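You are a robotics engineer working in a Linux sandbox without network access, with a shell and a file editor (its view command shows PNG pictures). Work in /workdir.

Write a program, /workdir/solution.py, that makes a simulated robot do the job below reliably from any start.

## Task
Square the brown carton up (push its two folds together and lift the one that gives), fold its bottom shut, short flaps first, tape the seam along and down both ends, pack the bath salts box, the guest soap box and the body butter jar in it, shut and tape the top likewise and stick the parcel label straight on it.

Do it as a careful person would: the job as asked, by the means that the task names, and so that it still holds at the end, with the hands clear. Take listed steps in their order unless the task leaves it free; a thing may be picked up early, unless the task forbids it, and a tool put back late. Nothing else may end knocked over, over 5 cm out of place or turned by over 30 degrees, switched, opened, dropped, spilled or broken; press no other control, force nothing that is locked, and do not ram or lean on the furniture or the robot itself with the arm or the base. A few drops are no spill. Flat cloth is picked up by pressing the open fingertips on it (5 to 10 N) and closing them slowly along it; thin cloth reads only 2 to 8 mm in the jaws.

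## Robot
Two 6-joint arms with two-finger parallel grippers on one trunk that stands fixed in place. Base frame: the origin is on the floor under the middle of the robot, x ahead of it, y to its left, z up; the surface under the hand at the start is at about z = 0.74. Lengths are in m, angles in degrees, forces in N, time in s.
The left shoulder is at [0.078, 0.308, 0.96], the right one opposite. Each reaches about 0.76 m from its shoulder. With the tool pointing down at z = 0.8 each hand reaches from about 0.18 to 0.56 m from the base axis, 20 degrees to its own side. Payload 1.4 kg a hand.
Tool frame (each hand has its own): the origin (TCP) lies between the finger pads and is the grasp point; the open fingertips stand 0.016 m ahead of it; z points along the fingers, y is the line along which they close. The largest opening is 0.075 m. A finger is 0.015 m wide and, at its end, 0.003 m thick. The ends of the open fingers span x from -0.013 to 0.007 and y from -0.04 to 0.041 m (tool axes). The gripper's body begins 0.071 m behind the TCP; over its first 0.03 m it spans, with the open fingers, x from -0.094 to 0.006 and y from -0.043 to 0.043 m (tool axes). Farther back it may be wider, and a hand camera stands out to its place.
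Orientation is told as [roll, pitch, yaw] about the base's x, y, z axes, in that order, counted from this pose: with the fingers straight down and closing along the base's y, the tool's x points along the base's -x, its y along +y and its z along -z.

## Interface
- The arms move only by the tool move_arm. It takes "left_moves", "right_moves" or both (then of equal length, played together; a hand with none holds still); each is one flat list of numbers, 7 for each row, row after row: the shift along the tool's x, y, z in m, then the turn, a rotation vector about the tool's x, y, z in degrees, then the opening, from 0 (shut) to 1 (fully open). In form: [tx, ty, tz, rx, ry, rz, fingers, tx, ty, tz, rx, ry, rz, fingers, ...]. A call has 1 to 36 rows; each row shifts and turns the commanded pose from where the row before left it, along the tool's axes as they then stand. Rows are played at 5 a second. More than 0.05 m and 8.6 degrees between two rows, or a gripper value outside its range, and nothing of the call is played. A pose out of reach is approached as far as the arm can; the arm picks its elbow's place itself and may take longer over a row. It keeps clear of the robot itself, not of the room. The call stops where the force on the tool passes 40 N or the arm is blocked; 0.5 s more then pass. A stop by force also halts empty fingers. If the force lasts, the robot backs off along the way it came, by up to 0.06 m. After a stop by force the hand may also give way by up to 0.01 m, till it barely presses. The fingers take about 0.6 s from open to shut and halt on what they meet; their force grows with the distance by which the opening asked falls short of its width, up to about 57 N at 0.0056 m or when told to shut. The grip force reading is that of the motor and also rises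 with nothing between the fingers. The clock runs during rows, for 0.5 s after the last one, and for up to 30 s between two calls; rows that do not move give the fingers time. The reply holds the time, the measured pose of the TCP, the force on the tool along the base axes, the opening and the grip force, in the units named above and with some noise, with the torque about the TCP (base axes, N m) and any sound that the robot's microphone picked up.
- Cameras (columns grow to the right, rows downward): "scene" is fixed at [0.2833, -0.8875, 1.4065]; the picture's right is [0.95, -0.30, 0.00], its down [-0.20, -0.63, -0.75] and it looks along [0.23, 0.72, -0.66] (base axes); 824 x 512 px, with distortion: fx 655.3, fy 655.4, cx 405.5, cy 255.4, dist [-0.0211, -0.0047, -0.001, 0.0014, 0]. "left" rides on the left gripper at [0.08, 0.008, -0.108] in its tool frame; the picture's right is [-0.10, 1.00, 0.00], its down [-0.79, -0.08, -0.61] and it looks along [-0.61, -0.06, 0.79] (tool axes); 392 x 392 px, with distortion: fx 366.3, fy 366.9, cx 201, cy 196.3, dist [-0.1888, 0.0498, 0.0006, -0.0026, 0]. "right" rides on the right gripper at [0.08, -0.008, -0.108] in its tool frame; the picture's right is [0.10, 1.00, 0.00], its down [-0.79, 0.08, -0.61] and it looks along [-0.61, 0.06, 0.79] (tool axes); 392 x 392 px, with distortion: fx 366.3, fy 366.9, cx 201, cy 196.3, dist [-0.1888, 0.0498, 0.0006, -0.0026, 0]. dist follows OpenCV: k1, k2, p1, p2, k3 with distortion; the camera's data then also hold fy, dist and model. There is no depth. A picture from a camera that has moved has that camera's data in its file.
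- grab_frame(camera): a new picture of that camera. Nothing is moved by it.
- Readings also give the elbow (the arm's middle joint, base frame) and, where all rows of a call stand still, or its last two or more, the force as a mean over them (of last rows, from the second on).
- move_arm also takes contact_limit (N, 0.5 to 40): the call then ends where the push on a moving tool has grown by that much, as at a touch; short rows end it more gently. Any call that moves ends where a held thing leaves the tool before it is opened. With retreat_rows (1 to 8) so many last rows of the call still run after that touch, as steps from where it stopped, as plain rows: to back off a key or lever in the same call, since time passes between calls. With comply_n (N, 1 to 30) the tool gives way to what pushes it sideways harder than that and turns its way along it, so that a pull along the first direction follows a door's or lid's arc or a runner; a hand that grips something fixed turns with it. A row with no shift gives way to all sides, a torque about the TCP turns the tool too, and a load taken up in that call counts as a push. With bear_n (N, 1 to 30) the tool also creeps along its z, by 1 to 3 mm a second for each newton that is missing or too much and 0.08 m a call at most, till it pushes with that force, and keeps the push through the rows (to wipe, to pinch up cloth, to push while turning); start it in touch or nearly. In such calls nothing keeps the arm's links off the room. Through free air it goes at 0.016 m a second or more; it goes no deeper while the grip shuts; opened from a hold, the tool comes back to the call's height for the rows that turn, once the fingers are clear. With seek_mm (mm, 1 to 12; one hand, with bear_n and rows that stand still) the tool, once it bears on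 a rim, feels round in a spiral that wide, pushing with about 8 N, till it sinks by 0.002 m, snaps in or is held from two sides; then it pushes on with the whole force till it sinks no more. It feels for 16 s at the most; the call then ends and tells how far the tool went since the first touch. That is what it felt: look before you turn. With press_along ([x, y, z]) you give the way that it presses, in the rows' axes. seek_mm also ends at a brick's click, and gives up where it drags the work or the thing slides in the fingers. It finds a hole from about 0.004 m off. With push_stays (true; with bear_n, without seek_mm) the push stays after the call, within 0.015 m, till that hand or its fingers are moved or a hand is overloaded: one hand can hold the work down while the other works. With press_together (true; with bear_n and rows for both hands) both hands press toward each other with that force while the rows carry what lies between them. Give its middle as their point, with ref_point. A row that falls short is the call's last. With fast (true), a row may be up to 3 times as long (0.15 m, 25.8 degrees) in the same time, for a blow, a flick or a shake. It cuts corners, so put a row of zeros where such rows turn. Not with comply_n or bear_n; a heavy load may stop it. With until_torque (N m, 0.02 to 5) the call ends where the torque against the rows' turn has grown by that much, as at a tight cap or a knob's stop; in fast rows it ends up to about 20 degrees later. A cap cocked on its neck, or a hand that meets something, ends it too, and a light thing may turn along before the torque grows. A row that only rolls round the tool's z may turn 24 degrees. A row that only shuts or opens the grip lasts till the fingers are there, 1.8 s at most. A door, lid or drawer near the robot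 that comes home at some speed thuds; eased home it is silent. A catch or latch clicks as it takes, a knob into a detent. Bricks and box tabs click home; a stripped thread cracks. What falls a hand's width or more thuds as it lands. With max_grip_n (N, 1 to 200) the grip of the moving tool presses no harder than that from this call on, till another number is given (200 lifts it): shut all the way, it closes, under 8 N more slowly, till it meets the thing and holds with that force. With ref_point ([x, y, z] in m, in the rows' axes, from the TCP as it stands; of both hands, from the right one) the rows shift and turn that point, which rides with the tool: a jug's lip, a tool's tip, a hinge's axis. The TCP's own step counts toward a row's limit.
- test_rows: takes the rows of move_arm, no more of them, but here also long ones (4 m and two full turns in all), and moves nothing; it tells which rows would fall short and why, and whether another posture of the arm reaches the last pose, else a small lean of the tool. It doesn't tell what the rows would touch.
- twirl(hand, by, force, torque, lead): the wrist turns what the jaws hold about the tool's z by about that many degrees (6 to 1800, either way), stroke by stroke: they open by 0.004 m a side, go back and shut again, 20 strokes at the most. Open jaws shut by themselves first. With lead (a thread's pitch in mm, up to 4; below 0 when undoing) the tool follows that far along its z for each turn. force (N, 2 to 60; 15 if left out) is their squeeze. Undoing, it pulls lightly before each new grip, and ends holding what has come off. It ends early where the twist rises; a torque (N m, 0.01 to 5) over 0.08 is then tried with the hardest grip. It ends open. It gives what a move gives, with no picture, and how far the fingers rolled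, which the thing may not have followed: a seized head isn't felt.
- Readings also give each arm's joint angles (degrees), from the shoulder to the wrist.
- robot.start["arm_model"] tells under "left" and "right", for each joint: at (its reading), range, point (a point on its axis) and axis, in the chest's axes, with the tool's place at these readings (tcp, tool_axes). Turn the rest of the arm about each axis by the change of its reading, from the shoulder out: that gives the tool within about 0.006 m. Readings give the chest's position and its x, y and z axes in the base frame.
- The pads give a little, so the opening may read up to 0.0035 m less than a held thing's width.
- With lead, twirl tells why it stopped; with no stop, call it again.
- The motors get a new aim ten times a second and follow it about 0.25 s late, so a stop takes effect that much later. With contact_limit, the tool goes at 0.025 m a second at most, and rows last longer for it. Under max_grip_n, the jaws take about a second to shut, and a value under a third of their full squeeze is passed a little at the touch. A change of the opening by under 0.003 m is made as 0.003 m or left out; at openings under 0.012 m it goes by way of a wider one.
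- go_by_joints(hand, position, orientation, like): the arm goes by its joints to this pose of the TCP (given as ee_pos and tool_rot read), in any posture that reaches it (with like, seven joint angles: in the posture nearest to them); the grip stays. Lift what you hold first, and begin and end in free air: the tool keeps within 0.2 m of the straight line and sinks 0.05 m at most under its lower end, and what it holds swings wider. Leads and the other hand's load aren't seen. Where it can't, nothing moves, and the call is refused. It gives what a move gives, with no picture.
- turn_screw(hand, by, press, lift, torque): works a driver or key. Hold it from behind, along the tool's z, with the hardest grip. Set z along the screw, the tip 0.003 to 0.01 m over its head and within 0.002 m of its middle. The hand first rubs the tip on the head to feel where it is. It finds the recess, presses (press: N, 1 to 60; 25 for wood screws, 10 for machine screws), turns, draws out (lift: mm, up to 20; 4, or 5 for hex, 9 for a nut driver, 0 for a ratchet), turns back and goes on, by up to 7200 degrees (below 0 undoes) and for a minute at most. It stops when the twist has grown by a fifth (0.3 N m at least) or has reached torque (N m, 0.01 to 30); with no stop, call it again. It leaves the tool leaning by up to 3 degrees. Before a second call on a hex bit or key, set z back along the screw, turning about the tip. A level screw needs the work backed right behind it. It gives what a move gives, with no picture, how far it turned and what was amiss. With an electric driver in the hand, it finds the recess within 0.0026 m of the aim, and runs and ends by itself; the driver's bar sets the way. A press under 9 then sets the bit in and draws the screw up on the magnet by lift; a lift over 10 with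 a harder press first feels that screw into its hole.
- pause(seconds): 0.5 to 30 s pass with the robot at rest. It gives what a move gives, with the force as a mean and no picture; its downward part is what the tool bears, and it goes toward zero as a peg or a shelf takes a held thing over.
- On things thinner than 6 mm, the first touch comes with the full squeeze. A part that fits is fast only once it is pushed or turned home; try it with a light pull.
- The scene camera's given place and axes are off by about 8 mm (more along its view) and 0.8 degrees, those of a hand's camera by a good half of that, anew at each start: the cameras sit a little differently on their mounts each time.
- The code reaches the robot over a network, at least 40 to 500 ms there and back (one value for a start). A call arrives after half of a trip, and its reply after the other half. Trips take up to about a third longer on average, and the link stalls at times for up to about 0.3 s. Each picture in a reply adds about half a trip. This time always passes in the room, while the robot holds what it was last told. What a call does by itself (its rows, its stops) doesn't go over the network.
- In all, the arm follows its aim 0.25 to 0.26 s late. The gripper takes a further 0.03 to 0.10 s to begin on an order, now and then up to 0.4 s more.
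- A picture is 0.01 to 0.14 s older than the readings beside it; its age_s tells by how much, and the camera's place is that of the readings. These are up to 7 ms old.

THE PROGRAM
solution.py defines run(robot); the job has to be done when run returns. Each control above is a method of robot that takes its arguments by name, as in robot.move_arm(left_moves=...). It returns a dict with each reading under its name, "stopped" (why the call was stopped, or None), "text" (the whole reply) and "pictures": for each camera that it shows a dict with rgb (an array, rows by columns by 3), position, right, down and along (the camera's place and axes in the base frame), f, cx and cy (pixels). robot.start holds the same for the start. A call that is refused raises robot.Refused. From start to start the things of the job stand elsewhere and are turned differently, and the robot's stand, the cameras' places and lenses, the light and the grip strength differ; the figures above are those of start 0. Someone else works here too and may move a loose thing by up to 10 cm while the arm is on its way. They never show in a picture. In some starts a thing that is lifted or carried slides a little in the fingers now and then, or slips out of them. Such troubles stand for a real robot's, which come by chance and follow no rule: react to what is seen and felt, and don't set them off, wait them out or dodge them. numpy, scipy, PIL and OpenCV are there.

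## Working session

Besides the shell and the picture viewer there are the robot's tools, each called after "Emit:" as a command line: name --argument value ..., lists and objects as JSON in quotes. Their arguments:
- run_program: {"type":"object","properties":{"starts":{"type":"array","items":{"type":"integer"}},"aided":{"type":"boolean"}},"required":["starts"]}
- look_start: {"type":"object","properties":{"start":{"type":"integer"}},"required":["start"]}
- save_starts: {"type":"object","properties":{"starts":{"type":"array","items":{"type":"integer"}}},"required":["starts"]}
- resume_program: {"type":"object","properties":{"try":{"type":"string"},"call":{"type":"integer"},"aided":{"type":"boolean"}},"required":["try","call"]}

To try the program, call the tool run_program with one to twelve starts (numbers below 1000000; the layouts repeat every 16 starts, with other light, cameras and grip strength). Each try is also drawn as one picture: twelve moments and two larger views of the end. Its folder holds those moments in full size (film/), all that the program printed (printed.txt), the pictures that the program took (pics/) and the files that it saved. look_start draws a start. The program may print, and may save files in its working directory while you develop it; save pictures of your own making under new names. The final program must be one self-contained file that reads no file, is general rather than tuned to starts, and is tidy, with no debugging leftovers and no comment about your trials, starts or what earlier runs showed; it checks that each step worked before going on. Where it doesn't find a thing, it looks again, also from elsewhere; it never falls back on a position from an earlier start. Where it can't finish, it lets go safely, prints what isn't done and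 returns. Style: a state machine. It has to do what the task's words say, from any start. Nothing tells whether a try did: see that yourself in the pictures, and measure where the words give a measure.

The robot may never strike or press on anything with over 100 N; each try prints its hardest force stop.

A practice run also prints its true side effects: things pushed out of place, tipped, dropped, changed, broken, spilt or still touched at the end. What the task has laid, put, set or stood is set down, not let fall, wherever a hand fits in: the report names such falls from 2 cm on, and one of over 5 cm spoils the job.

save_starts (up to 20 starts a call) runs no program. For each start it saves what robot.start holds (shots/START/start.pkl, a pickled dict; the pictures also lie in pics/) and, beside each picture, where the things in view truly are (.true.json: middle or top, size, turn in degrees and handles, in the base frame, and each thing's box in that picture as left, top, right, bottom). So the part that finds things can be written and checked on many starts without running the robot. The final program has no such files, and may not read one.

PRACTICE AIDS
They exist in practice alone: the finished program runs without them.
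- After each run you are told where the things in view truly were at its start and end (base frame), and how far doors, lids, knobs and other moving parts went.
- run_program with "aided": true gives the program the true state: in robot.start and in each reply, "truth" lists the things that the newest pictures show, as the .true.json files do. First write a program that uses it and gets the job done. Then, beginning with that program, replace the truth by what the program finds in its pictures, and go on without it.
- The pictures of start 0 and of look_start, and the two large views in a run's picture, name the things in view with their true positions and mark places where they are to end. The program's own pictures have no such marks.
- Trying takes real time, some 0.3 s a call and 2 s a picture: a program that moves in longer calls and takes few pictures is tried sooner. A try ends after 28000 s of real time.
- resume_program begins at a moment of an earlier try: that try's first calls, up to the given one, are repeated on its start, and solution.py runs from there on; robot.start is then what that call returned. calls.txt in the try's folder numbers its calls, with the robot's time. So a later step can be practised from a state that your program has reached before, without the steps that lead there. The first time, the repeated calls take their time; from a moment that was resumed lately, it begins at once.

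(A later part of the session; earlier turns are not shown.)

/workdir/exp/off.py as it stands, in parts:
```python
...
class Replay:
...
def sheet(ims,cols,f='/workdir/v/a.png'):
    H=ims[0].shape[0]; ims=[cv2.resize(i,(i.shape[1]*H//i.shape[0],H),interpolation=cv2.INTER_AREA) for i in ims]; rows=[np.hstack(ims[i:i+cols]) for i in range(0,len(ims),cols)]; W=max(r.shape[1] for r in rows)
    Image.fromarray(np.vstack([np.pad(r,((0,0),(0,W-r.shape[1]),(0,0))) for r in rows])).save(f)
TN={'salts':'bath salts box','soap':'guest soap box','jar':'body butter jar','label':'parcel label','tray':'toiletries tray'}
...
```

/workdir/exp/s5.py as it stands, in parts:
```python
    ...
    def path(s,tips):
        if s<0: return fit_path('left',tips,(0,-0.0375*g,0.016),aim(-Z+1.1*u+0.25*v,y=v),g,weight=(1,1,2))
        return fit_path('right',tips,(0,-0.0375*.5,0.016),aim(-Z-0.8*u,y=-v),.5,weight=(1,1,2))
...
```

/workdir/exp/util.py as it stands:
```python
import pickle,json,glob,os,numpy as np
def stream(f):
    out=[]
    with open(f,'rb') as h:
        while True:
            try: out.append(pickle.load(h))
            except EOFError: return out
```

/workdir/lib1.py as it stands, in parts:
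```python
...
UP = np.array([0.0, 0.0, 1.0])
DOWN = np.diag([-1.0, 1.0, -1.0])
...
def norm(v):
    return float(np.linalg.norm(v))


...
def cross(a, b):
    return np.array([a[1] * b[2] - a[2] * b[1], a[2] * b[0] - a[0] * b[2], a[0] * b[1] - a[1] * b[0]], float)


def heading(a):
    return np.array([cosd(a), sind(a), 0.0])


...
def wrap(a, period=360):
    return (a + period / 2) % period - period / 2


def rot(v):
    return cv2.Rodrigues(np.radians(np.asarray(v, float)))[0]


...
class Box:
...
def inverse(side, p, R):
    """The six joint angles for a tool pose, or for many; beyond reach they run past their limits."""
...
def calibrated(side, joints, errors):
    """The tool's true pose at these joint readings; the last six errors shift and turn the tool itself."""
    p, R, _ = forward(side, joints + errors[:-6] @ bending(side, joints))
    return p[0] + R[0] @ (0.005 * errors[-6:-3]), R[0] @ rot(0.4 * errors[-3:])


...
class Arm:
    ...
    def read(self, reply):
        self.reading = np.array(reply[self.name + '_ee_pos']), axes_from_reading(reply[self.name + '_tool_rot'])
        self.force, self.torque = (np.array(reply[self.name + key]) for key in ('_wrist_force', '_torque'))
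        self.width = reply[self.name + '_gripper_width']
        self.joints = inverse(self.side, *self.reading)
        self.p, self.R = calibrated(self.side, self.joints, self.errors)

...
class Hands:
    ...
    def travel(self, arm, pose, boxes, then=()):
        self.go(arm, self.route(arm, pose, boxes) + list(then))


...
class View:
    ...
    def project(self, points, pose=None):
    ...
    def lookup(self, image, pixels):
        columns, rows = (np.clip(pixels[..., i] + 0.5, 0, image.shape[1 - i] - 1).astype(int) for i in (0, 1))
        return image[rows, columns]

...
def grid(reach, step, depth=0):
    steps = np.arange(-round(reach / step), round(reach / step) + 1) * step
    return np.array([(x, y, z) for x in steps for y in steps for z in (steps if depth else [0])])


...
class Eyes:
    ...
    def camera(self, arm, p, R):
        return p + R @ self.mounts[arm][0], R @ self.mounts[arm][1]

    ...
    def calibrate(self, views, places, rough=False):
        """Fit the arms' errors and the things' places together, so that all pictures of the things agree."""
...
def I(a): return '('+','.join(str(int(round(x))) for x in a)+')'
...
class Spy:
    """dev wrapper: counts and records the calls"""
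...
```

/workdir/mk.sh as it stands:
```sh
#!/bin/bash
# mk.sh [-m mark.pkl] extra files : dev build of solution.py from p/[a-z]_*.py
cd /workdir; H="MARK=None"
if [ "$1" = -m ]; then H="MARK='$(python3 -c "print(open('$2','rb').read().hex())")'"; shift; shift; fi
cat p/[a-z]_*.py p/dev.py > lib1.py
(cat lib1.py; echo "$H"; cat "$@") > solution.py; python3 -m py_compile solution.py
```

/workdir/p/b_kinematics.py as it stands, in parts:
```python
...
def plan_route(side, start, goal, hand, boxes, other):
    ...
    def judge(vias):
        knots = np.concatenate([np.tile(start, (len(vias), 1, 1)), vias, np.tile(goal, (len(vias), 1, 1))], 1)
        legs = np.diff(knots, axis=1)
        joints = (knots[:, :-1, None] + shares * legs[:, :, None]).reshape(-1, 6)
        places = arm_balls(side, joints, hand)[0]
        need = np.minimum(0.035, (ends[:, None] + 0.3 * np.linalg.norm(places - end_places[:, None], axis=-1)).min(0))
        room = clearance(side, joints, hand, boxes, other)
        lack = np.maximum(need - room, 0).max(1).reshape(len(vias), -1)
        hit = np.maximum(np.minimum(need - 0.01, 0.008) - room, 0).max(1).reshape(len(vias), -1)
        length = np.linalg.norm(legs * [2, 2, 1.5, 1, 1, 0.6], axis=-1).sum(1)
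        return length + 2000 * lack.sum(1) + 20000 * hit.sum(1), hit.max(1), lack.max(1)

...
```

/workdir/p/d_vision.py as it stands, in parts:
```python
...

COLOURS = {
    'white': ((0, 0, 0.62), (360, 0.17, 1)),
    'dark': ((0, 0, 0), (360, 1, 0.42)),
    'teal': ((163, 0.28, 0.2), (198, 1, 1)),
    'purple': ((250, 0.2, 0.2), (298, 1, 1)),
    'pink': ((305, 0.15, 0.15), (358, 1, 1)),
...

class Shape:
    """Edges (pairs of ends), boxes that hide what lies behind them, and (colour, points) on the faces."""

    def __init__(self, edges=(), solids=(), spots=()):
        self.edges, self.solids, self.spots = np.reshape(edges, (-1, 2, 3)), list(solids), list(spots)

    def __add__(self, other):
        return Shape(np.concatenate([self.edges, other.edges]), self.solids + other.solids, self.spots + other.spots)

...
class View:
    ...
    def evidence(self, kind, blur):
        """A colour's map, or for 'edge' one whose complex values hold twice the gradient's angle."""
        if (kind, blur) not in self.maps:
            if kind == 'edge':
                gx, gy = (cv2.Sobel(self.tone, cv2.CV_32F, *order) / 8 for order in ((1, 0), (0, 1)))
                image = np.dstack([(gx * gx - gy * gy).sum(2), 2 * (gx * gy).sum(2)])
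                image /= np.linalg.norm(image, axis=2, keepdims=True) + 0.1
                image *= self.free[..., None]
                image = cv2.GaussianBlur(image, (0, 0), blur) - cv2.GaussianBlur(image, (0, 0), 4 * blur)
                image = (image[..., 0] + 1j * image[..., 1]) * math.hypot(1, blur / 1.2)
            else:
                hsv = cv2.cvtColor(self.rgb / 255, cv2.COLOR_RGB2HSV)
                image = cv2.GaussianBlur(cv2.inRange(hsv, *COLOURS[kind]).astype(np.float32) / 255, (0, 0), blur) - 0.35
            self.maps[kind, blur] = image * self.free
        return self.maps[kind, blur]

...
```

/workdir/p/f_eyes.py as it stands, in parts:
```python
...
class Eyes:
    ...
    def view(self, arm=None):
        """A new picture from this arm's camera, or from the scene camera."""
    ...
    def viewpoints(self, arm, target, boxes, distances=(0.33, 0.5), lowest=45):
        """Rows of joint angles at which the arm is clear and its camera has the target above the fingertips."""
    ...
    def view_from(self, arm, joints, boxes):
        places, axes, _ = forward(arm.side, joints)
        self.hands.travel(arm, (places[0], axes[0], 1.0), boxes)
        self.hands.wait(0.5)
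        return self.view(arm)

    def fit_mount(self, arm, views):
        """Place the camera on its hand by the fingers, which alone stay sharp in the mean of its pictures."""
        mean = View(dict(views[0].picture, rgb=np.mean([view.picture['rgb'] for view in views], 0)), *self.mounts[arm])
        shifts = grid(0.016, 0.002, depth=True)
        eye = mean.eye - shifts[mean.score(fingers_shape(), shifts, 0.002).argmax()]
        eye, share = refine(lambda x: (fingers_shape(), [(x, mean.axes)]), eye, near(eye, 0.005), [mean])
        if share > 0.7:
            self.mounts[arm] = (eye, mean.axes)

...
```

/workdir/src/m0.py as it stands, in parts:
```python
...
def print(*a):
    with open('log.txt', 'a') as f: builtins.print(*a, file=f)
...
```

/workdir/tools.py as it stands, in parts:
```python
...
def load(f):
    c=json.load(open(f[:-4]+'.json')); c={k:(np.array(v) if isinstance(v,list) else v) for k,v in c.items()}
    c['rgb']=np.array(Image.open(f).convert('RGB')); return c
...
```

View /workdir/v/a.png

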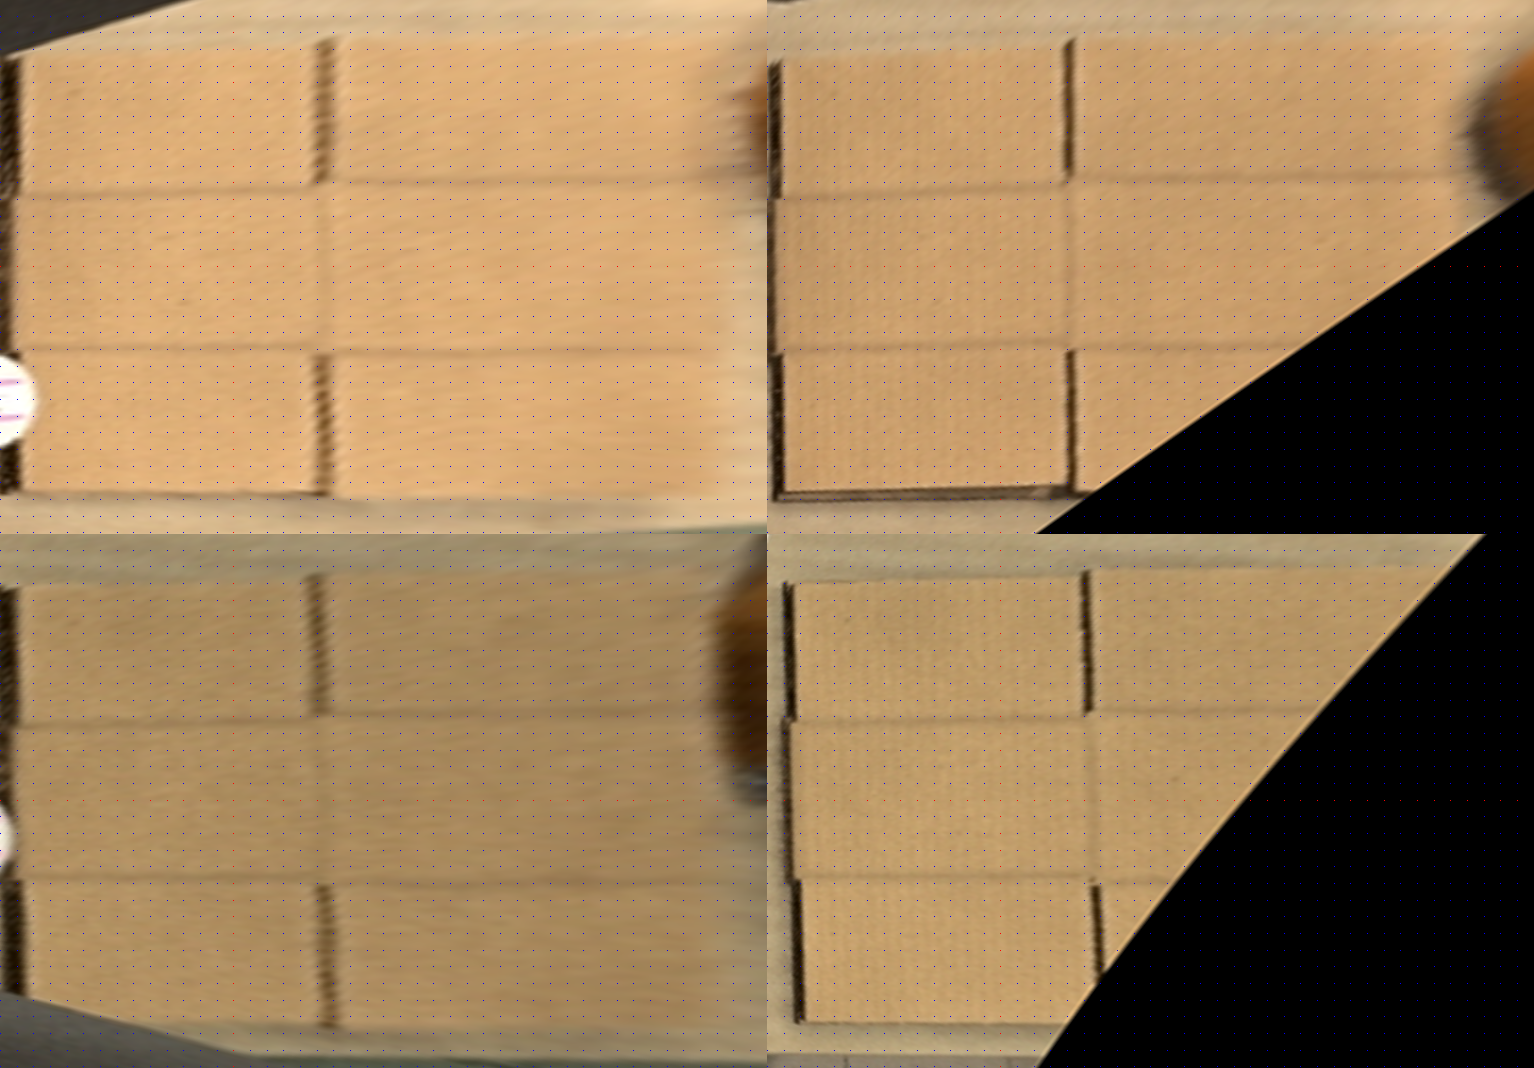

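```bash
cd /workdir && python3 - <<'E'
s=open('p/d_vision.py').read()
a=s.index('COLOURS = {'); b=s.index('class Shape')
s=s[:a]+'''COLOURS = {  # hue and its spread, range of saturation, range of value
    'white': (0, 180, 0, 0.17, 0.62, 1),
    'dark': (0, 180, 0, 1, 0, 0.42),
    'teal': (180, 17, 0.28, 1, 0.2, 1),
    'purple': (274, 24, 0.2, 1, 0.2, 1),
    'pink': (340, 35, 0.14, 1, 0.12, 1),
    'green': (121, 41, 0.09, 0.45, 0.15, 0.85),
    'blue': (218, 20, 0.25, 1, 0.2, 1),
}


'''+s[b:]
s=s.replace('''                hsv = cv2.cvtColor(self.rgb / 255, cv2.COLOR_RGB2HSV)
                image = cv2.GaussianBlur(cv2.inRange(hsv, *COLOURS[kind]).astype(np.float32) / 255, (0, 0), blur) - 0.35
''','''                hue, spread, palest, fullest, darkest, lightest = COLOURS[kind]
                h, s, v = cv2.split(cv2.cvtColor(np.minimum(self.rgb / 255, 1), cv2.COLOR_RGB2HSV))
                image = (np.abs(wrap(h - hue)) <= spread) & (palest <= s) & (s <= fullest) & (darkest <= v) & (v <= lightest)
                image = cv2.GaussianBlur(image.astype(np.float32), (0, 0), blur) - 0.35
''')
open('p/d_vision.py','w').write(s)
s=open('p/f_eyes.py').read()
s=s.replace('''    def fit_mount(''','''    def views_round(self, arm, targets, boxes, **options):
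        """One picture of each target, from postures that differ as much as they can."""
        chosen, views = [], []
        for target in targets:
            rows = self.viewpoints(arm, target, boxes, **options)
            if len(rows):
                gaps = [np.linalg.norm((rows - other) * JOINT_WEIGHTS, axis=1) for other in chosen or [arm.joints]]
                chosen.append(rows[np.min(gaps, 0).argmax() if chosen else gaps[0].argmin()])
        while chosen:
            joints = chosen.pop(np.linalg.norm((chosen - arm.joints) * JOINT_WEIGHTS, axis=1).argmin())
            views.append(self.view_from(arm, joints, boxes))
        return views

    def fit_mount(''')
open('p/f_eyes.py','w').write(s)
s=open('p/b_kinematics.py').read()
s=s.replace("TIP = ","JOINT_WEIGHTS = np.array([2, 2, 1.5, 1, 1, 0.6])\nTIP = ",1).replace("legs * [2, 2, 1.5, 1, 1, 0.6]","legs * JOINT_WEIGHTS")
open('p/b_kinematics.py','w').write(s)
E
cat > exp/sv.py <<'E'
def run(robot):
    spy=Spy(robot); h=spy.hands=Hands(spy); T=spy.truth; e=Eyes(h); e.view()
    boxes=[Box([0.55,0,0.76],0,[0.35,0.9,0.08]),Box([0.85,-0.4,0.85],0,[0.22,0.45,0.17])]
    rest=lambda a:(np.array([0.26,a.side*0.48,1.02]),rot(a.side*30*UP)@DOWN,1.0)
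    tray=np.array([*T['toiletries tray']['centre'][:2],0.77]) if 'toiletries tray' in T else np.array([.45,.08,.77])
    c=T['brown carton']; car=np.array(c['centre'])+0.085*heading(c['yaw'])
    h.travel(h.right,rest(h.right),boxes)
    e.views_round(h.left,[np.array([.45,.05,.75])],boxes,distances=(.48,.55),lowest=65)
    e.views_round(h.left,[tray+[.05,0,0]]*6+[car]*4,boxes)
    h.travel(h.left,rest(h.left),boxes)
    e.views_round(h.right,[np.array([.45,-.25,.75])],boxes,distances=(.48,.55),lowest=65)
    e.views_round(h.right,[tray+[.05,0,0]]*4+[car]*6,boxes)
    e.views_round(h.right,[np.array([.47,-.58,.75])],boxes,distances=(.45,.55),lowest=65)
    e.views_round(h.right,[np.array(T['blue tape gun']['centre'])]*2,boxes,distances=(.3,.4),lowest=60)
    h.travel(h.right,rest(h.right),boxes); e.view()
E
./mk.sh exp/sv.py; sed -i "s/'blue tape gun'\]\['centre'\]/'blue tape gun']['centre'] if 'blue tape gun' in T else [.5,-.6,.77]/" exp/sv.py; ./mk.sh exp/sv.py; time ./dry1.py 13; ./dry1.py 6; python3 exp/cal8.py | grep found
```

```text
sim time 109
sim time 122
   found [0.78, 0.67, 0.72, 0.56] salts(-3,8,1) soap(-4,7,3) jar(87,100,0) label(-1,11,1) 5.8s
   found [0.62, 0.63, 0.59, 0.52] salts(-6,-2,0) soap(-2,4,2) jar(88,84,0) label(-6,-9,-2) 6.0s
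   found [0.6, 0.7, 0.64, 0.6] salts(-5,0,-1) soap(-5,1,1) jar(118,-51,0) label(-5,4,2) 5.7s
   found [0.66, 0.76, 0.61, 0.69] salts(-2,-2,3) soap(-3,-2,2) jar(-2,-3,0) label(0,-1,1) 5.9s
   found [0.58, 0.59, 0.58, 0.58] salts(5,-3,4) soap(-1,-3,3) jar(0,-3,0) label(3,3,3) 5.5s
real	0m2.113s
user	0m2.043s
sys	0m0.238s
```

Emit:
run_program --starts '[5,6,13,3]' --aided true

```text
start 5: the program ran to its end; ended at 134 s after 83 calls; force stops 0; side effects: none; picture: runs/070_start5/film.png
truly, at the start (base frame, m): brown carton middle [0.511, -0.173, 0.742], turned -94.0 degrees; bath salts box middle [0.54, 0.1, 0.763], turned -90.0 degrees; brown carton inside top [0.466, -0.17, 0.828], turned -94.0 degrees; guest soap box middle [0.445, 0.142, 0.759], turned -90.0 degrees; body butter jar middle [0.445, 0.045, 0.764], turned -90.0 degrees; parcel label middle [0.684, 0.07, 0.815], turned -90.0 degrees; brown carton left bottom flap middle [0.424, -0.132, 0.749], turned to 0.0 degrees (shut 90.0, open 0.0); brown carton front bottom flap middle [0.417, -0.166, 0.742], turned to 0.0 degrees (shut 90.0, open 0.0); brown carton back bottom flap middle [0.406, -0.336, 0.752], turned to 0.0 degrees (shut 90.0, open 0.0); brown carton left wall middle [0.513, -0.138, 0.749], turned to 2.0 degrees (shut 90.0, open 0.0); brown carton right bottom flap middle [0.408, -0.371, 0.745], turned to -0.0 degrees (shut 90.0, open 0.0); brown carton back wall middle [0.5, -0.342, 0.752], turned to 178.0 degrees (shut 90.0, open 0.0); brown carton right wall middle [0.497, -0.377, 0.745], turned to 2.0 degrees (shut 90.0, open 0.0); brown carton left top flap middle [0.603, -0.144, 0.749], turned to 0.0 degrees (shut 90.0, open 0.0); brown carton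 front top flap middle [0.605, -0.179, 0.742], turned to 0.0 degrees (shut 90.0, open 0.0); toiletries tray middle [0.49, 0.1, 0.745], turned -90.0 degrees
truly, at the end (base frame, m): brown carton middle [0.511, -0.173, 0.742], turned -94.0 degrees; bath salts box middle [0.54, 0.1, 0.763], turned -90.0 degrees; guest soap box middle [0.445, 0.142, 0.759], turned -90.0 degrees; body butter jar middle [0.445, 0.045, 0.764], turned -90.0 degrees; parcel label middle [0.684, 0.07, 0.815], turned -90.0 degrees; brown carton right bottom flap middle [0.408, -0.371, 0.745], turned to -0.0 degrees (shut 90.0, open 0.0); brown carton back bottom flap middle [0.406, -0.336, 0.752], turned to 0.0 degrees (shut 90.0, open 0.0); brown carton right wall middle [0.497, -0.377, 0.745], turned to 2.0 degrees (shut 90.0, open 0.0); brown carton back wall middle [0.5, -0.342, 0.752], turned to 178.0 degrees (shut 90.0, open 0.0); blue tape gun middle [0.541, -0.57, 0.769], turned 0.0 degrees; brown carton right top flap middle [0.587, -0.383, 0.745], turned to -0.0 degrees (shut 90.0, open 0.0)
truly, parts that move: brown carton left bottom flap turns from 90 (shut) to 0 (open) degrees: 0 at the start, 0 to 0 on the way, 0 at the end; brown carton front bottom flap turns from 90 (shut) to 0 (open) degrees: 0 at the start, 0 to 0 on the way, 0 at the end; brown carton back bottom flap turns from 90 (shut) to 0 (open) degrees: 0 at the start, 0 to 0 on the way, 0 at the end; brown carton left wall turns from 90 (shut) to 0 (open) degrees: 2 at the start, 2 to 2 on the way, 2 at the end; brown carton right bottom flap turns from 90 (shut) to 0 (open) degrees: -0 at the start, -0 to -0 on the way, -0 at the end; brown carton back wall turns from 90 (shut) to 0 (open) degrees: 178 at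 the start, 178 to 178 on the way, 178 at the end; brown carton right wall turns from 90 (shut) to 0 (open) degrees: 2 at the start, 2 to 2 on the way, 2 at the end; brown carton left top flap turns from 90 (shut) to 0 (open) degrees: 0 at the start, 0 to 0 on the way, 0 at the end

start 6: the program crashed; ended at 90 s after 51 calls; force stops 0; side effects: none; picture: runs/070_start6/film.png
truly, at the start (base frame, m): brown carton middle [0.374, -0.185, 0.742], turned -92.0 degrees; bath salts box middle [0.44, 0.097, 0.763], turned -87.0 degrees; brown carton inside top [0.33, -0.183, 0.828], turned -92.0 degrees; guest soap box middle [0.343, 0.133, 0.759], turned -87.0 degrees; body butter jar middle [0.349, 0.036, 0.764], turned -87.0 degrees; parcel label middle [0.562, 0.106, 0.815], turned -91.0 degrees; brown carton left wall middle [0.375, -0.15, 0.749], turned to 2.0 degrees (shut 90.0, open 0.0); brown carton left bottom flap middle [0.285, -0.147, 0.749], turned to 0.0 degrees (shut 90.0, open 0.0); brown carton front bottom flap middle [0.28, -0.182, 0.742], turned to 0.0 degrees (shut 90.0, open 0.0); toiletries tray middle [0.39, 0.094, 0.745], turned -87.0 degrees; brown carton left top flap middle [0.465, -0.152, 0.749], turned to 0.0 degrees (shut 90.0, open 0.0); brown carton front top flap middle [0.468, -0.187, 0.742], turned to 0.0 degrees (shut 90.0, open 0.0); brown carton back wall middle [0.369, -0.355, 0.752], turned to 178.0 degrees (shut 90.0, open 0.0); brown carton back bottom flap middle [0.276, -0.352, 0.752], turned to 0.0 degrees (shut 90.0, open 0.0); brown carton right wall middle [0.369, -0.39, 0.745], turned to 2.0 degrees (shut 90.0, open 0.0); brown carton back top flap middle [0.463, -0.357, 0.752], turned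 to 0.0 degrees (shut 90.0, open 0.0)
truly, at the end (base frame, m): brown carton middle [0.374, -0.185, 0.742], turned -92.0 degrees; bath salts box middle [0.44, 0.097, 0.763], turned -87.0 degrees; brown carton inside top [0.33, -0.183, 0.828], turned -92.0 degrees; guest soap box middle [0.343, 0.133, 0.759], turned -87.0 degrees; body butter jar middle [0.349, 0.036, 0.764], turned -87.0 degrees; parcel label middle [0.562, 0.106, 0.815], turned -91.0 degrees; brown carton back bottom flap middle [0.276, -0.352, 0.752], turned to 0.0 degrees (shut 90.0, open 0.0); brown carton right bottom flap middle [0.279, -0.387, 0.745], turned to -0.0 degrees (shut 90.0, open 0.0); brown carton front bottom flap middle [0.28, -0.182, 0.742], turned to 0.0 degrees (shut 90.0, open 0.0); brown carton back wall middle [0.369, -0.355, 0.752], turned to 178.0 degrees (shut 90.0, open 0.0); brown carton left bottom flap middle [0.285, -0.147, 0.749], turned to 0.0 degrees (shut 90.0, open 0.0); brown carton right wall middle [0.369, -0.39, 0.745], turned to 2.0 degrees (shut 90.0, open 0.0); brown carton left wall middle [0.375, -0.15, 0.749], turned to 2.0 degrees (shut 90.0, open 0.0); brown carton back top flap middle [0.463, -0.357, 0.752], turned to 0.0 degrees (shut 90.0, open 0.0); brown carton right top flap middle [0.458, -0.392, 0.745], turned to -0.0 degrees (shut 90.0, open 0.0); brown carton front top flap middle [0.468, -0.187, 0.742], turned to 0.0 degrees (shut 90.0, open 0.0)
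truly, parts that move: brown carton left wall turns from 90 (shut) to 0 (open) degrees: 2 at the start, 2 to 2 on the way, 2 at the end; brown carton left bottom flap turns from 90 (shut) to 0 (open) degrees: 0 at the start, 0 to 0 on the way, 0 at the end; brown carton front bottom flap turns from 90 (shut) to 0 (open) degrees: 0 at the start, 0 to 0 on the way, 0 at the end; brown carton left top flap turns from 90 (shut) to 0 (open) degrees: 0 at the start, 0 to 0 on the way, 0 at the end; brown carton front top flap turns from 90 (shut) to 0 (open) degrees: 0 at the start, 0 to 0 on the way, 0 at the end; brown carton back wall turns from 90 (shut) to 0 (open) degrees: 178 at the start, 178 to 178 on the way, 178 at the end; brown carton back bottom flap turns from 90 (shut) to 0 (open) degrees: 0 at the start, 0 to 0 on the way, 0 at the end; brown carton right wall turns from 90 (shut) to 0 (open) degrees: 2 at the start, 2 to 2 on the way, 2 at the end
Traceback (most recent call last):
  File "solution.py", line 793, in run
    e.views_round(h.right,[tray+[.05,0,0]]*4+[car]*6,boxes)
    ~~~~~~~~~~~~~^^^^^^^^^^^^^^^^^^^^^^^^^^^^^^^^^^^^^^^^^^
  File "solution.py", line 692, in views_round
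    views.append(self.view_from(arm, joints, boxes))
                 ~~~~~~~~~~~~~~^^^^^^^^^^^^^^^^^^^^
  File "solution.py", line 678, in view_from
    self.hands.travel(arm, (places[0], axes[0], 1.0), boxes)
    ~~~~~~~~~~~~~~~~~^^^^^^^^^^^^^^^^^^^^^^^^^^^^^^^^^^^^^^^
  File "solution.py", line 371, in travel
    self.go(arm, self.route(arm, pose, boxes) + list(then))
    ~~~~~~~^^^^^^^^^^^^^^^^^^^^^^^^^^^^^^^^^^^^^^^^^^^^^^^^
  File "solution.py", line 352, in go
    self.move(**{arm.name: way}, **options)
    ~~~~~~~~~^^^^^^^^^^^^^^^^^^^^^^^^^^^^^^
  File "solution.py", line 333, in move
    self.play({arm: poses[arm][first:first + 30] for arm in ways}, options)
    ~~~~~~~~~^^^^^^^^^^^^^^^^^^^^^^^^^^^^^^^^^^^^^^^^^^^^^^^^^^^^^^^^^^^^^^
  File "solution.py", line 349, in play
    raise Trouble(reply['stopped'] or 'a pose was out of reach')
<run_path>.Trouble: a pose was out of reach

start 13: the program ran to its end; ended at 134 s after 83 calls; force stops 0; side effects: none; picture: runs/070_start13/film.png
truly, at the start (base frame, m): brown carton middle [0.538, -0.282, 0.742], turned -82.0 degrees; bath salts box middle [0.559, -0.007, 0.763], turned -87.0 degrees; brown carton inside top [0.494, -0.288, 0.828], turned -82.0 degrees; guest soap box middle [0.462, 0.031, 0.759], turned -87.0 degrees; body butter jar middle [0.466, -0.066, 0.764], turned -87.0 degrees; parcel label middle [0.676, -0.039, 0.815], turned -87.0 degrees; brown carton left bottom flap middle [0.444, -0.259, 0.749], turned to 0.0 degrees (shut 90.0, open 0.0); brown carton front bottom flap middle [0.445, -0.295, 0.742], turned to 0.0 degrees (shut 90.0, open 0.0); brown carton left wall middle [0.533, -0.247, 0.749], turned to 2.0 degrees (shut 90.0, open 0.0); brown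 carton back bottom flap middle [0.469, -0.463, 0.752], turned to 0.0 degrees (shut 90.0, open 0.0); brown carton right bottom flap middle [0.477, -0.497, 0.745], turned to -0.0 degrees (shut 90.0, open 0.0); brown carton left top flap middle [0.622, -0.234, 0.749], turned to 0.0 degrees (shut 90.0, open 0.0); toiletries tray middle [0.509, -0.009, 0.745], turned -87.0 degrees; brown carton back wall middle [0.562, -0.45, 0.752], turned to 178.0 degrees (shut 90.0, open 0.0); brown carton front top flap middle [0.631, -0.269, 0.742], turned to 0.0 degrees (shut 90.0, open 0.0); brown carton right wall middle [0.567, -0.485, 0.745], turned to 2.0 degrees (shut 90.0, open 0.0)
truly, at the end (base frame, m): brown carton middle [0.538, -0.282, 0.742], turned -82.0 degrees; bath salts box middle [0.559, -0.007, 0.763], turned -87.0 degrees; brown carton inside top [0.494, -0.288, 0.828], turned -82.0 degrees; guest soap box middle [0.462, 0.031, 0.759], turned -87.0 degrees; body butter jar middle [0.466, -0.066, 0.764], turned -87.0 degrees; parcel label middle [0.676, -0.039, 0.815], turned -87.0 degrees; brown carton back bottom flap middle [0.469, -0.463, 0.752], turned to 0.0 degrees (shut 90.0, open 0.0); brown carton right bottom flap middle [0.477, -0.497, 0.745], turned to -0.0 degrees (shut 90.0, open 0.0); brown carton front bottom flap middle [0.445, -0.295, 0.742], turned to 0.0 degrees (shut 90.0, open 0.0); brown carton left bottom flap middle [0.444, -0.259, 0.749], turned to 0.0 degrees (shut 90.0, open 0.0); brown carton back wall middle [0.562, -0.45, 0.752], turned to 178.0 degrees (shut 90.0, open 0.0); brown carton right wall middle [0.567, -0.485, 0.745], turned to 2.0 degrees (shut 90.0, open 0.0); blue tape gun middle [0.536, -0.665, 0.769], turned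 -24.0 degrees
truly, parts that move: brown carton left bottom flap turns from 90 (shut) to 0 (open) degrees: 0 at the start, 0 to 0 on the way, 0 at the end; brown carton front bottom flap turns from 90 (shut) to 0 (open) degrees: 0 at the start, 0 to 0 on the way, 0 at the end; brown carton left wall turns from 90 (shut) to 0 (open) degrees: 2 at the start, 2 to 2 on the way, 2 at the end; brown carton back bottom flap turns from 90 (shut) to 0 (open) degrees: 0 at the start, 0 to 0 on the way, 0 at the end; brown carton right bottom flap turns from 90 (shut) to 0 (open) degrees: -0 at the start, -0 to -0 on the way, -0 at the end; brown carton left top flap turns from 90 (shut) to 0 (open) degrees: 0 at the start, 0 to 0 on the way, 0 at the end; brown carton back wall turns from 90 (shut) to 0 (open) degrees: 178 at the start, 178 to 178 on the way, 178 at the end; brown carton front top flap turns from 90 (shut) to 0 (open) degrees: 0 at the start, 0 to 0 on the way, 0 at the end

start 3: the program crashed; ended at 85 s after 56 calls; force stops 0; side effects: none; picture: runs/070_start3/film.png
truly, at the start (base frame, m): brown carton middle [0.46, -0.155, 0.742], turned -90.0 degrees; bath salts box middle [0.473, 0.073, 0.763], turned -156.0 degrees; brown carton inside top [0.415, -0.155, 0.828], turned -90.0 degrees; guest soap box middle [0.473, 0.177, 0.759], turned -156.0 degrees; body butter jar middle [0.384, 0.138, 0.764], turned -156.0 degrees; parcel label middle [0.634, 0.07, 0.815], turned -90.0 degrees; brown carton front bottom flap middle [0.366, -0.155, 0.742], turned to 0.0 degrees (shut 90.0, open 0.0); brown carton left bottom flap middle [0.37, -0.12, 0.749], turned to 0.0 degrees (shut 90.0, open 0.0); brown carton left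 wall middle [0.46, -0.12, 0.749], turned to 2.0 degrees (shut 90.0, open 0.0); brown carton back bottom flap middle [0.366, -0.325, 0.752], turned to 0.0 degrees (shut 90.0, open 0.0); brown carton back wall middle [0.46, -0.325, 0.752], turned to 178.0 degrees (shut 90.0, open 0.0); brown carton left top flap middle [0.55, -0.12, 0.749], turned to 0.0 degrees (shut 90.0, open 0.0); brown carton front top flap middle [0.554, -0.155, 0.742], turned to 0.0 degrees (shut 90.0, open 0.0); brown carton back top flap middle [0.554, -0.325, 0.752], turned to 0.0 degrees (shut 90.0, open 0.0); toiletries tray middle [0.453, 0.119, 0.745], turned -156.0 degrees; carton leaflet middle [0.77, -0.24, 0.873], turned -90.0 degrees
truly, at the end (base frame, m): brown carton middle [0.46, -0.155, 0.742], turned -90.0 degrees; bath salts box middle [0.473, 0.073, 0.763], turned -156.0 degrees; brown carton inside top [0.415, -0.155, 0.828], turned -90.0 degrees; guest soap box middle [0.473, 0.177, 0.759], turned -156.0 degrees; body butter jar middle [0.384, 0.138, 0.764], turned -156.0 degrees; parcel label middle [0.634, 0.07, 0.815], turned -90.0 degrees; brown carton back bottom flap middle [0.366, -0.325, 0.752], turned to 0.0 degrees (shut 90.0, open 0.0); brown carton right bottom flap middle [0.37, -0.36, 0.745], turned to -0.0 degrees (shut 90.0, open 0.0); brown carton front bottom flap middle [0.366, -0.155, 0.742], turned to 0.0 degrees (shut 90.0, open 0.0); brown carton left bottom flap middle [0.37, -0.12, 0.749], turned to 0.0 degrees (shut 90.0, open 0.0); brown carton back wall middle [0.46, -0.325, 0.752], turned to 178.0 degrees (shut 90.0, open 0.0); brown carton left wall middle [0.46, -0.12, 0.749], turned to 2.0 degrees (shut 90.0, open 0.0); brown carton back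 top flap middle [0.554, -0.325, 0.752], turned to 0.0 degrees (shut 90.0, open 0.0); brown carton front top flap middle [0.554, -0.155, 0.742], turned to 0.0 degrees (shut 90.0, open 0.0); brown carton left top flap middle [0.55, -0.12, 0.749], turned to 0.0 degrees (shut 90.0, open 0.0)
truly, parts that move: brown carton front bottom flap turns from 90 (shut) to 0 (open) degrees: 0 at the start, 0 to 0 on the way, 0 at the end; brown carton left bottom flap turns from 90 (shut) to 0 (open) degrees: 0 at the start, 0 to 0 on the way, 0 at the end; brown carton left wall turns from 90 (shut) to 0 (open) degrees: 2 at the start, 2 to 2 on the way, 2 at the end; brown carton back bottom flap turns from 90 (shut) to 0 (open) degrees: 0 at the start, 0 to 0 on the way, 0 at the end; brown carton back wall turns from 90 (shut) to 0 (open) degrees: 178 at the start, 178 to 178 on the way, 178 at the end; brown carton left top flap turns from 90 (shut) to 0 (open) degrees: 0 at the start, 0 to 0 on the way, 0 at the end; brown carton front top flap turns from 90 (shut) to 0 (open) degrees: 0 at the start, 0 to 0 on the way, 0 at the end; brown carton back top flap turns from 90 (shut) to 0 (open) degrees: 0 at the start, 0 to 0 on the way, 0 at the end
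Traceback (most recent call last):
  File "solution.py", line 793, in run
    e.views_round(h.right,[tray+[.05,0,0]]*4+[car]*6,boxes)
    ~~~~~~~~~~~~~^^^^^^^^^^^^^^^^^^^^^^^^^^^^^^^^^^^^^^^^^^
  File "solution.py", line 692, in views_round
    views.append(self.view_from(arm, joints, boxes))
                 ~~~~~~~~~~~~~~^^^^^^^^^^^^^^^^^^^^
  File "solution.py", line 678, in view_from
    self.hands.travel(arm, (places[0], axes[0], 1.0), boxes)
    ~~~~~~~~~~~~~~~~~^^^^^^^^^^^^^^^^^^^^^^^^^^^^^^^^^^^^^^^
  File "solution.py", line 371, in travel
    self.go(arm, self.route(arm, pose, boxes) + list(then))
    ~~~~~~~^^^^^^^^^^^^^^^^^^^^^^^^^^^^^^^^^^^^^^^^^^^^^^^^
  File "solution.py", line 352, in go
    self.move(**{arm.name: way}, **options)
    ~~~~~~~~~^^^^^^^^^^^^^^^^^^^^^^^^^^^^^^
  File "solution.py", line 333, in move
    self.play({arm: poses[arm][first:first + 30] for arm in ways}, options)
    ~~~~~~~~~^^^^^^^^^^^^^^^^^^^^^^^^^^^^^^^^^^^^^^^^^^^^^^^^^^^^^^^^^^^^^^
  File "solution.py", line 349, in play
    raise Trouble(reply['stopped'] or 'a pose was out of reach')
<run_path>.Trouble: a pose was out of reach
```

```bash
cd /workdir && python3 - <<'E'
import sys; sys.path[:0]=['/workdir','/workdir/exp']
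from off import *
for st in (6,3):
    O=stream(f'runs/070_start{st}/obs.pkl'); o=O[-1]; print([l for l in o['text'].split('\n') if not l.startswith(('left_','right_','chest'))]); p,R=O[-2]['cmd']['right'][0]
    for row in np.reshape(o['kw']['right_moves'],(-1,7)):
        p,R=p+R@row[:3],R@rot(row[3:6]); print(I(inverse(-1,p,R)),end='')
    print('\n',o['right_joint angles'])
E
```

```text
['time: 90.1', "right hand out of reach, approached as far as the arm can: row 5 (row 5: the arm would meet the robot's body; short by 0.01 m and 7.0 degrees)", "right joints allow a turn about the tool's z of: [260.0, 0.0]"]
(30,-46,145,54,118,-99)(39,-49,146,59,124,-96)(49,-51,147,64,129,-94)(57,-53,148,69,134,-92)(66,-55,148,73,139,-90)(73,-57,149,77,143,-88)(76,-58,149,79,145,-87)
 [56.4, -53.8, 0.0, 147.6, 67.5, 133.1, -94.4]
['time: 84.8', "right hand out of reach, approached as far as the arm can: row 13 (row 13: the arm would meet the robot's body; short by 0.008 m and 7.0 degrees)", "right joints allow a turn about the tool's z of: [100.0, 0.0]"]
(-19,-58,148,56,53,79)(-18,-57,147,55,55,72)(-18,-56,146,55,56,66)(-17,-54,145,55,58,60)(-16,-53,145,55,59,53)(-16,-52,144,54,61,47)(-15,-51,143,54,62,40)(-14,-50,142,54,64,34)(-14,-48,142,53,65,27)(-13,-47,141,53,67,21)(-12,-46,140,53,68,14)(-12,-45,139,52,70,8)(-11,-44,138,52,71,1)(-10,-42,138,52,73,-5)(-10,-41,137,51,74,-11)(-9,-40,136,51,76,-18)(-9,-39,135,51,77,-24)(-8,-38,135,51,79,-31)(-7,-36,134,50,80,-37)(-7,-35,133,50,82,-44)(-6,-34,132,50,83,-50)(-5,-33,131,49,85,-57)(-5,-31,131,49,86,-63)(-4,-30,130,49,88,-70)(-3,-29,129,48,89,-76)(-3,-28,128,48,91,-82)(-2,-27,128,48,92,-89)(-1,-25,127,47,94,-95)(-1,-24,126,47,95,-102)(-1,-24,126,47,95,-103)
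 [-12.0, -45.0, 0.0, 139.5, 53.2, 68.5, 10.5]
```

```bash
cd /workdir && sed -i 's/^JOINT_LOW = .*/JOINT_LOW = np.array([-90.0, -25, 26, -88, 2, -118])/; s/^JOINT_HIGH = .*/JOINT_HIGH = np.array([100.0, 118, 155, 88, 178, 118])/' p/b_kinematics.py && ./mk.sh exp/sv.py && python3 - <<'E'
import sys; sys.path[:0]=['/workdir','/workdir/exp']
from off import *
r=Replay('runs/070_start13'); V=[v for v in r.views() if v.arm]
print(len(V)); sheet([v.picture['rgb'] for v in [V[i] for i in (0,3,6,9,11,12,14,17,19,22,23,24)]],4)
print(r.T0.get('carton leaflet'),r.T0['blue tape gun'])
E
```

```text
25
None {'name': 'blue tape gun', 'centre': [0.536, -0.665, 0.769], 'size': [0.307, 0.125, 0.058], 'yaw': -24.0, 'tilt': 0, 'foot_top_z': [0.74, 0.798], 'handles': [[0.444, -0.642, 0.769]]}
```

View /workdir/v/a.png

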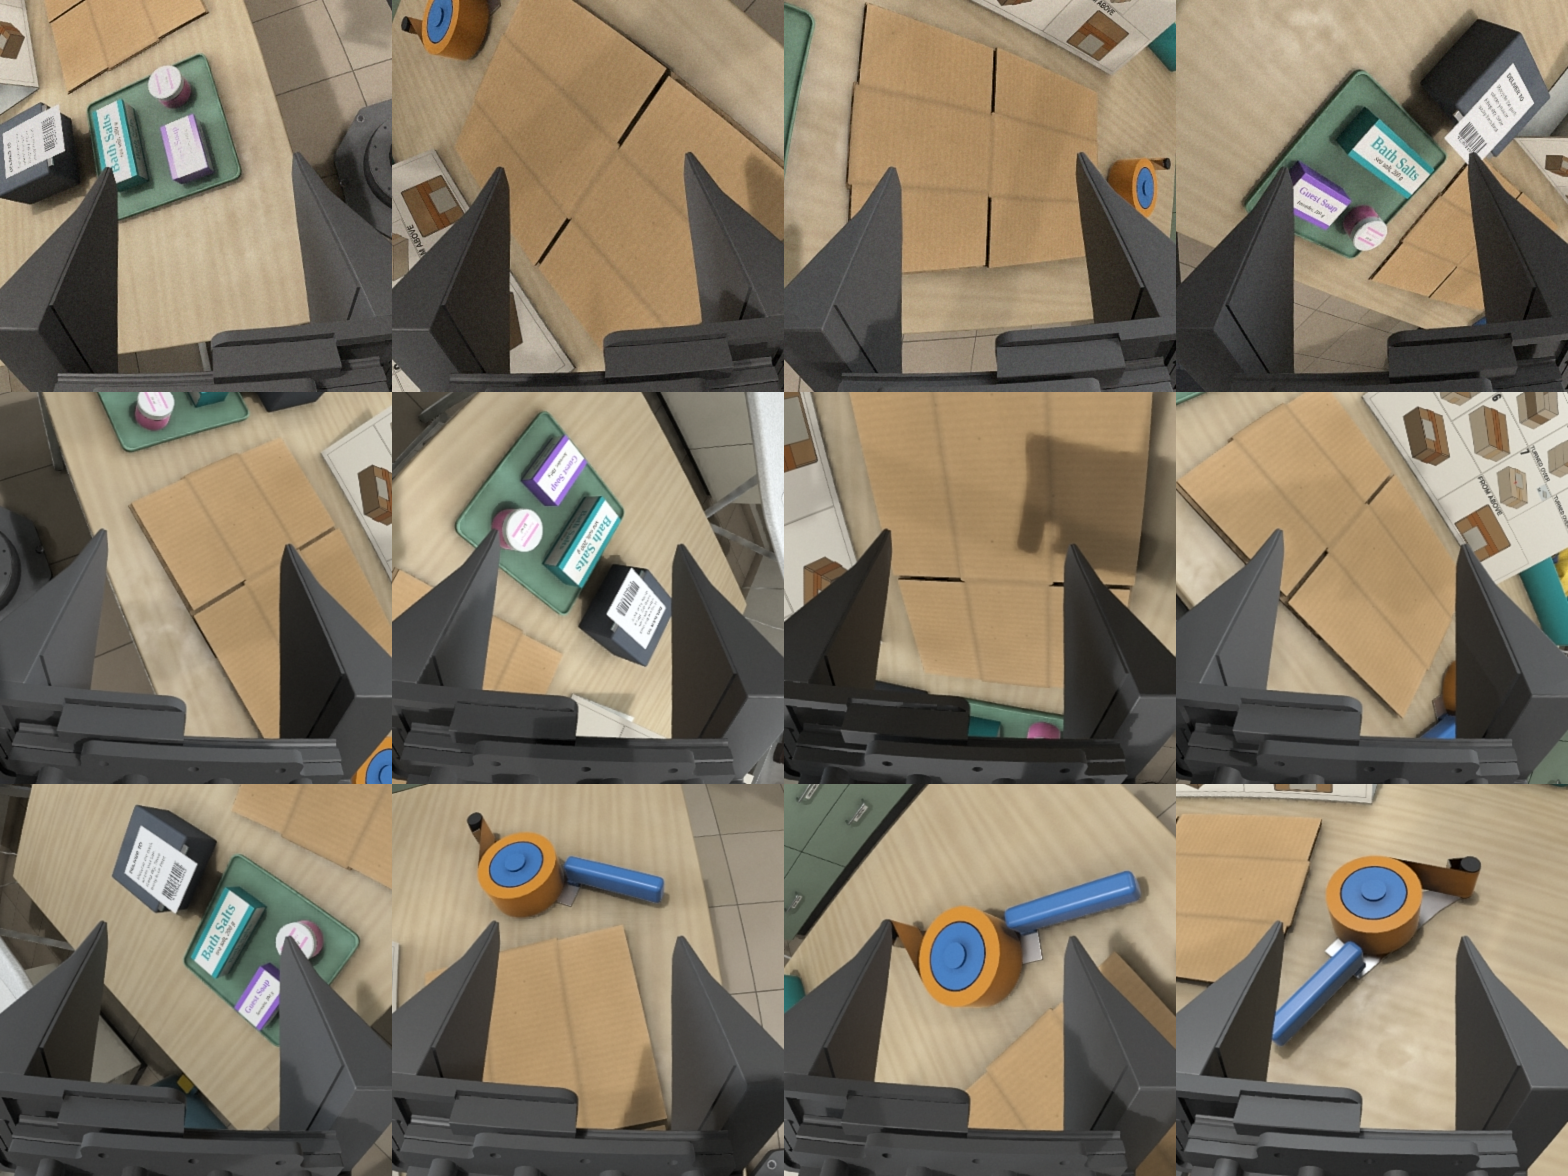

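```bash
cd /workdir && python3 - <<'E'
import sys; sys.path[:0]=['/workdir','/workdir/exp']
from off import *
for f in ('runs/046_start5/mark_rest.pkl','runs/067_start5/mark_spun.pkl'):
    M=pickle.load(open(f,'rb')); T=M['truth'] if 'truth' in M else [v for v in M.values() if isinstance(v,dict) and 'brown carton' in v][0]
    c=T['brown carton']; b=T['brown carton back wall']; o=(np.array(c['centre'])+b['centre'])/2; u=heading(c['yaw']); A=np.column_stack([u,cross(UP,u),UP]); o[2]=.74
    print(f,c)
    for n,t in T.items():
        if n.startswith('brown'): print('  ',n[13:],I((np.array(t.get('centre',t.get('top')))-o)@A*1000),I((np.array(t['pivot'])-o)@A*1000) if 'pivot' in t else '',t.get('now'))
print([t for t in json.load(open('shots/3/pics/000_scene.true.json'))['things']+json.load(open('shots/3/pics/000_right.true.json'))['things'] if 'leaf' in t['name']])
r=Replay('runs/070_start13'); V=[v for v in r.views() if v.arm]; use=V[:22]
for arm in (r.hands.left,r.hands.right): r.eyes.fit_mount(arm,[v for v in use if v.arm is arm])
tv=[v for v in use if np.mean(v.lookup(v.free,v.project(np.array(r.T0[TN['tray']]['centre'])+grid(.1,.05))))>.5]; print(len(tv))
places={n:np.array([*r.T0[TN[n]]['centre'][:2],r.T0[TN[n]]['yaw']+90*(n=='label')]) for n in ('salts','soap','jar','label')}; r.eyes.doubt=[.0005,.0005,.5]; r.eyes.calibrate(tv,places,True); print(r.eyes.calibrate(tv,places))
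for v in V: v.eye,v.axes=r.eyes.camera(v.arm,*calibrated(v.arm.side,v.joints,v.arm.errors))
def rectify(v,o,yaw,ar,br,res):
    a=np.arange(*ar,res); b=np.arange(br[1],br[0],-res); P=o+a[None,:,None]*heading(yaw)+b[:,None,None]*heading(yaw+90); im=cv2.remap(v.picture['rgb'],v.project(P).astype(np.float32),None,cv2.INTER_CUBIC)
    for x in np.arange(np.ceil(ar[0]*100),ar[1]*100-.1):
        for y in np.arange(np.ceil(br[0]*100+.1),br[1]*100): im[int((br[1]-y/100)/res),int((x/100-ar[0])/res)]=(255,0,0) if x%5==0 and y%5==0 else (0,0,255)
    return im
g=r.T0['blue tape gun']; t=r.T0['brown carton']
sheet([rectify(V[6],np.array([*t['centre'][:2],.753]),t['yaw'],(-.15,.31),(-.16,.16),.0006),rectify(V[17],np.array([*t['centre'][:2],.753]),t['yaw'],(-.15,.31),(-.16,.16),.0006),rectify(V[22],np.array([*g['handles'][0][:2],.794]),g['yaw'],(-.1,.28),(-.12,.12),.0005),rectify(V[23],np.array([*g['handles'][0][:2],.769]),g['yaw'],(-.1,.28),(-.12,.12),.0005)],2)
E
```

```text
runs/046_start5/mark_rest.pkl {'name': 'brown carton', 'centre': [0.356, -0.269, 0.876], 'size': [0.24, 0.101, 0.004], 'yaw': -84.0, 'tilt': 90, 'foot_top_z': [0.826, 0.927]}
    (0,-87,136)  None
   inside (-1,0,181)  None
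   left bottom flap (-79,0,188) (-122,0,183) 83.6
   front bottom flap (0,-88,230) (0,-87,187) -1.4
   back bottom flap (0,69,226) (0,87,187) 24.4
   left wall (-122,0,136) (-120,85,136) 89.7
   right bottom flap (78,0,187) (122,0,183) 84.5
   back wall (0,87,136) (120,85,136) 90.3
   right wall (122,1,136) (120,-84,136) 89.7
   left top flap (-122,0,47) (-122,0,90) 0.7
   front top flap (-1,-86,43) (0,-87,86) 1.4
   right top flap (122,0,47) (122,0,90) -0.4
   back top flap (0,87,43) (0,87,86) -0.2
runs/067_start5/mark_spun.pkl {'name': 'brown carton', 'centre': [0.56, -0.233, 0.876], 'size': [0.24, 0.101, 0.004], 'yaw': 86.0, 'tilt': 90, 'foot_top_z': [0.826, 0.927]}
    (2,-87,136)  None
   inside (2,0,181)  None
   left bottom flap (-79,1,183) (-122,0,183) 89.7
   front bottom flap (2,-43,187) (2,-87,187) 89.9
   back bottom flap (-2,43,187) (-2,87,187) 89.7
   left wall (-122,0,136) (-122,85,136) 90.9
   right bottom flap (45,68,183) (66,104,183) 89.7
   back wall (-2,87,136) (119,85,136) 89.1
   right wall (66,105,136) (139,59,136) 90.9
   left top flap (-121,0,47) (-122,0,90) 0.6
   front top flap (2,-87,43) (2,-87,86) 0.6
   right top flap (112,49,47) (112,49,90) -0.4
   back top flap (-2,87,43) (-2,87,86) 0.4
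[{'name': 'carton leaflet', 'centre': [0.77, -0.24, 0.873], 'size': [0.42, 0.193, 0.265], 'yaw': -90.0, 'tilt': 0, 'foot_top_z': [0.74, 1.005], 'box': [231, 9, 401, 207]}, {'name': 'carton leaflet', 'centre': [0.77, -0.24, 0.873], 'size': [0.42, 0.193, 0.265], 'yaw': -90.0, 'tilt': 0, 'foot_top_z': [0.74, 1.005], 'box': [-10, 272, 284, 406]}]
11
0.977803738317757
```

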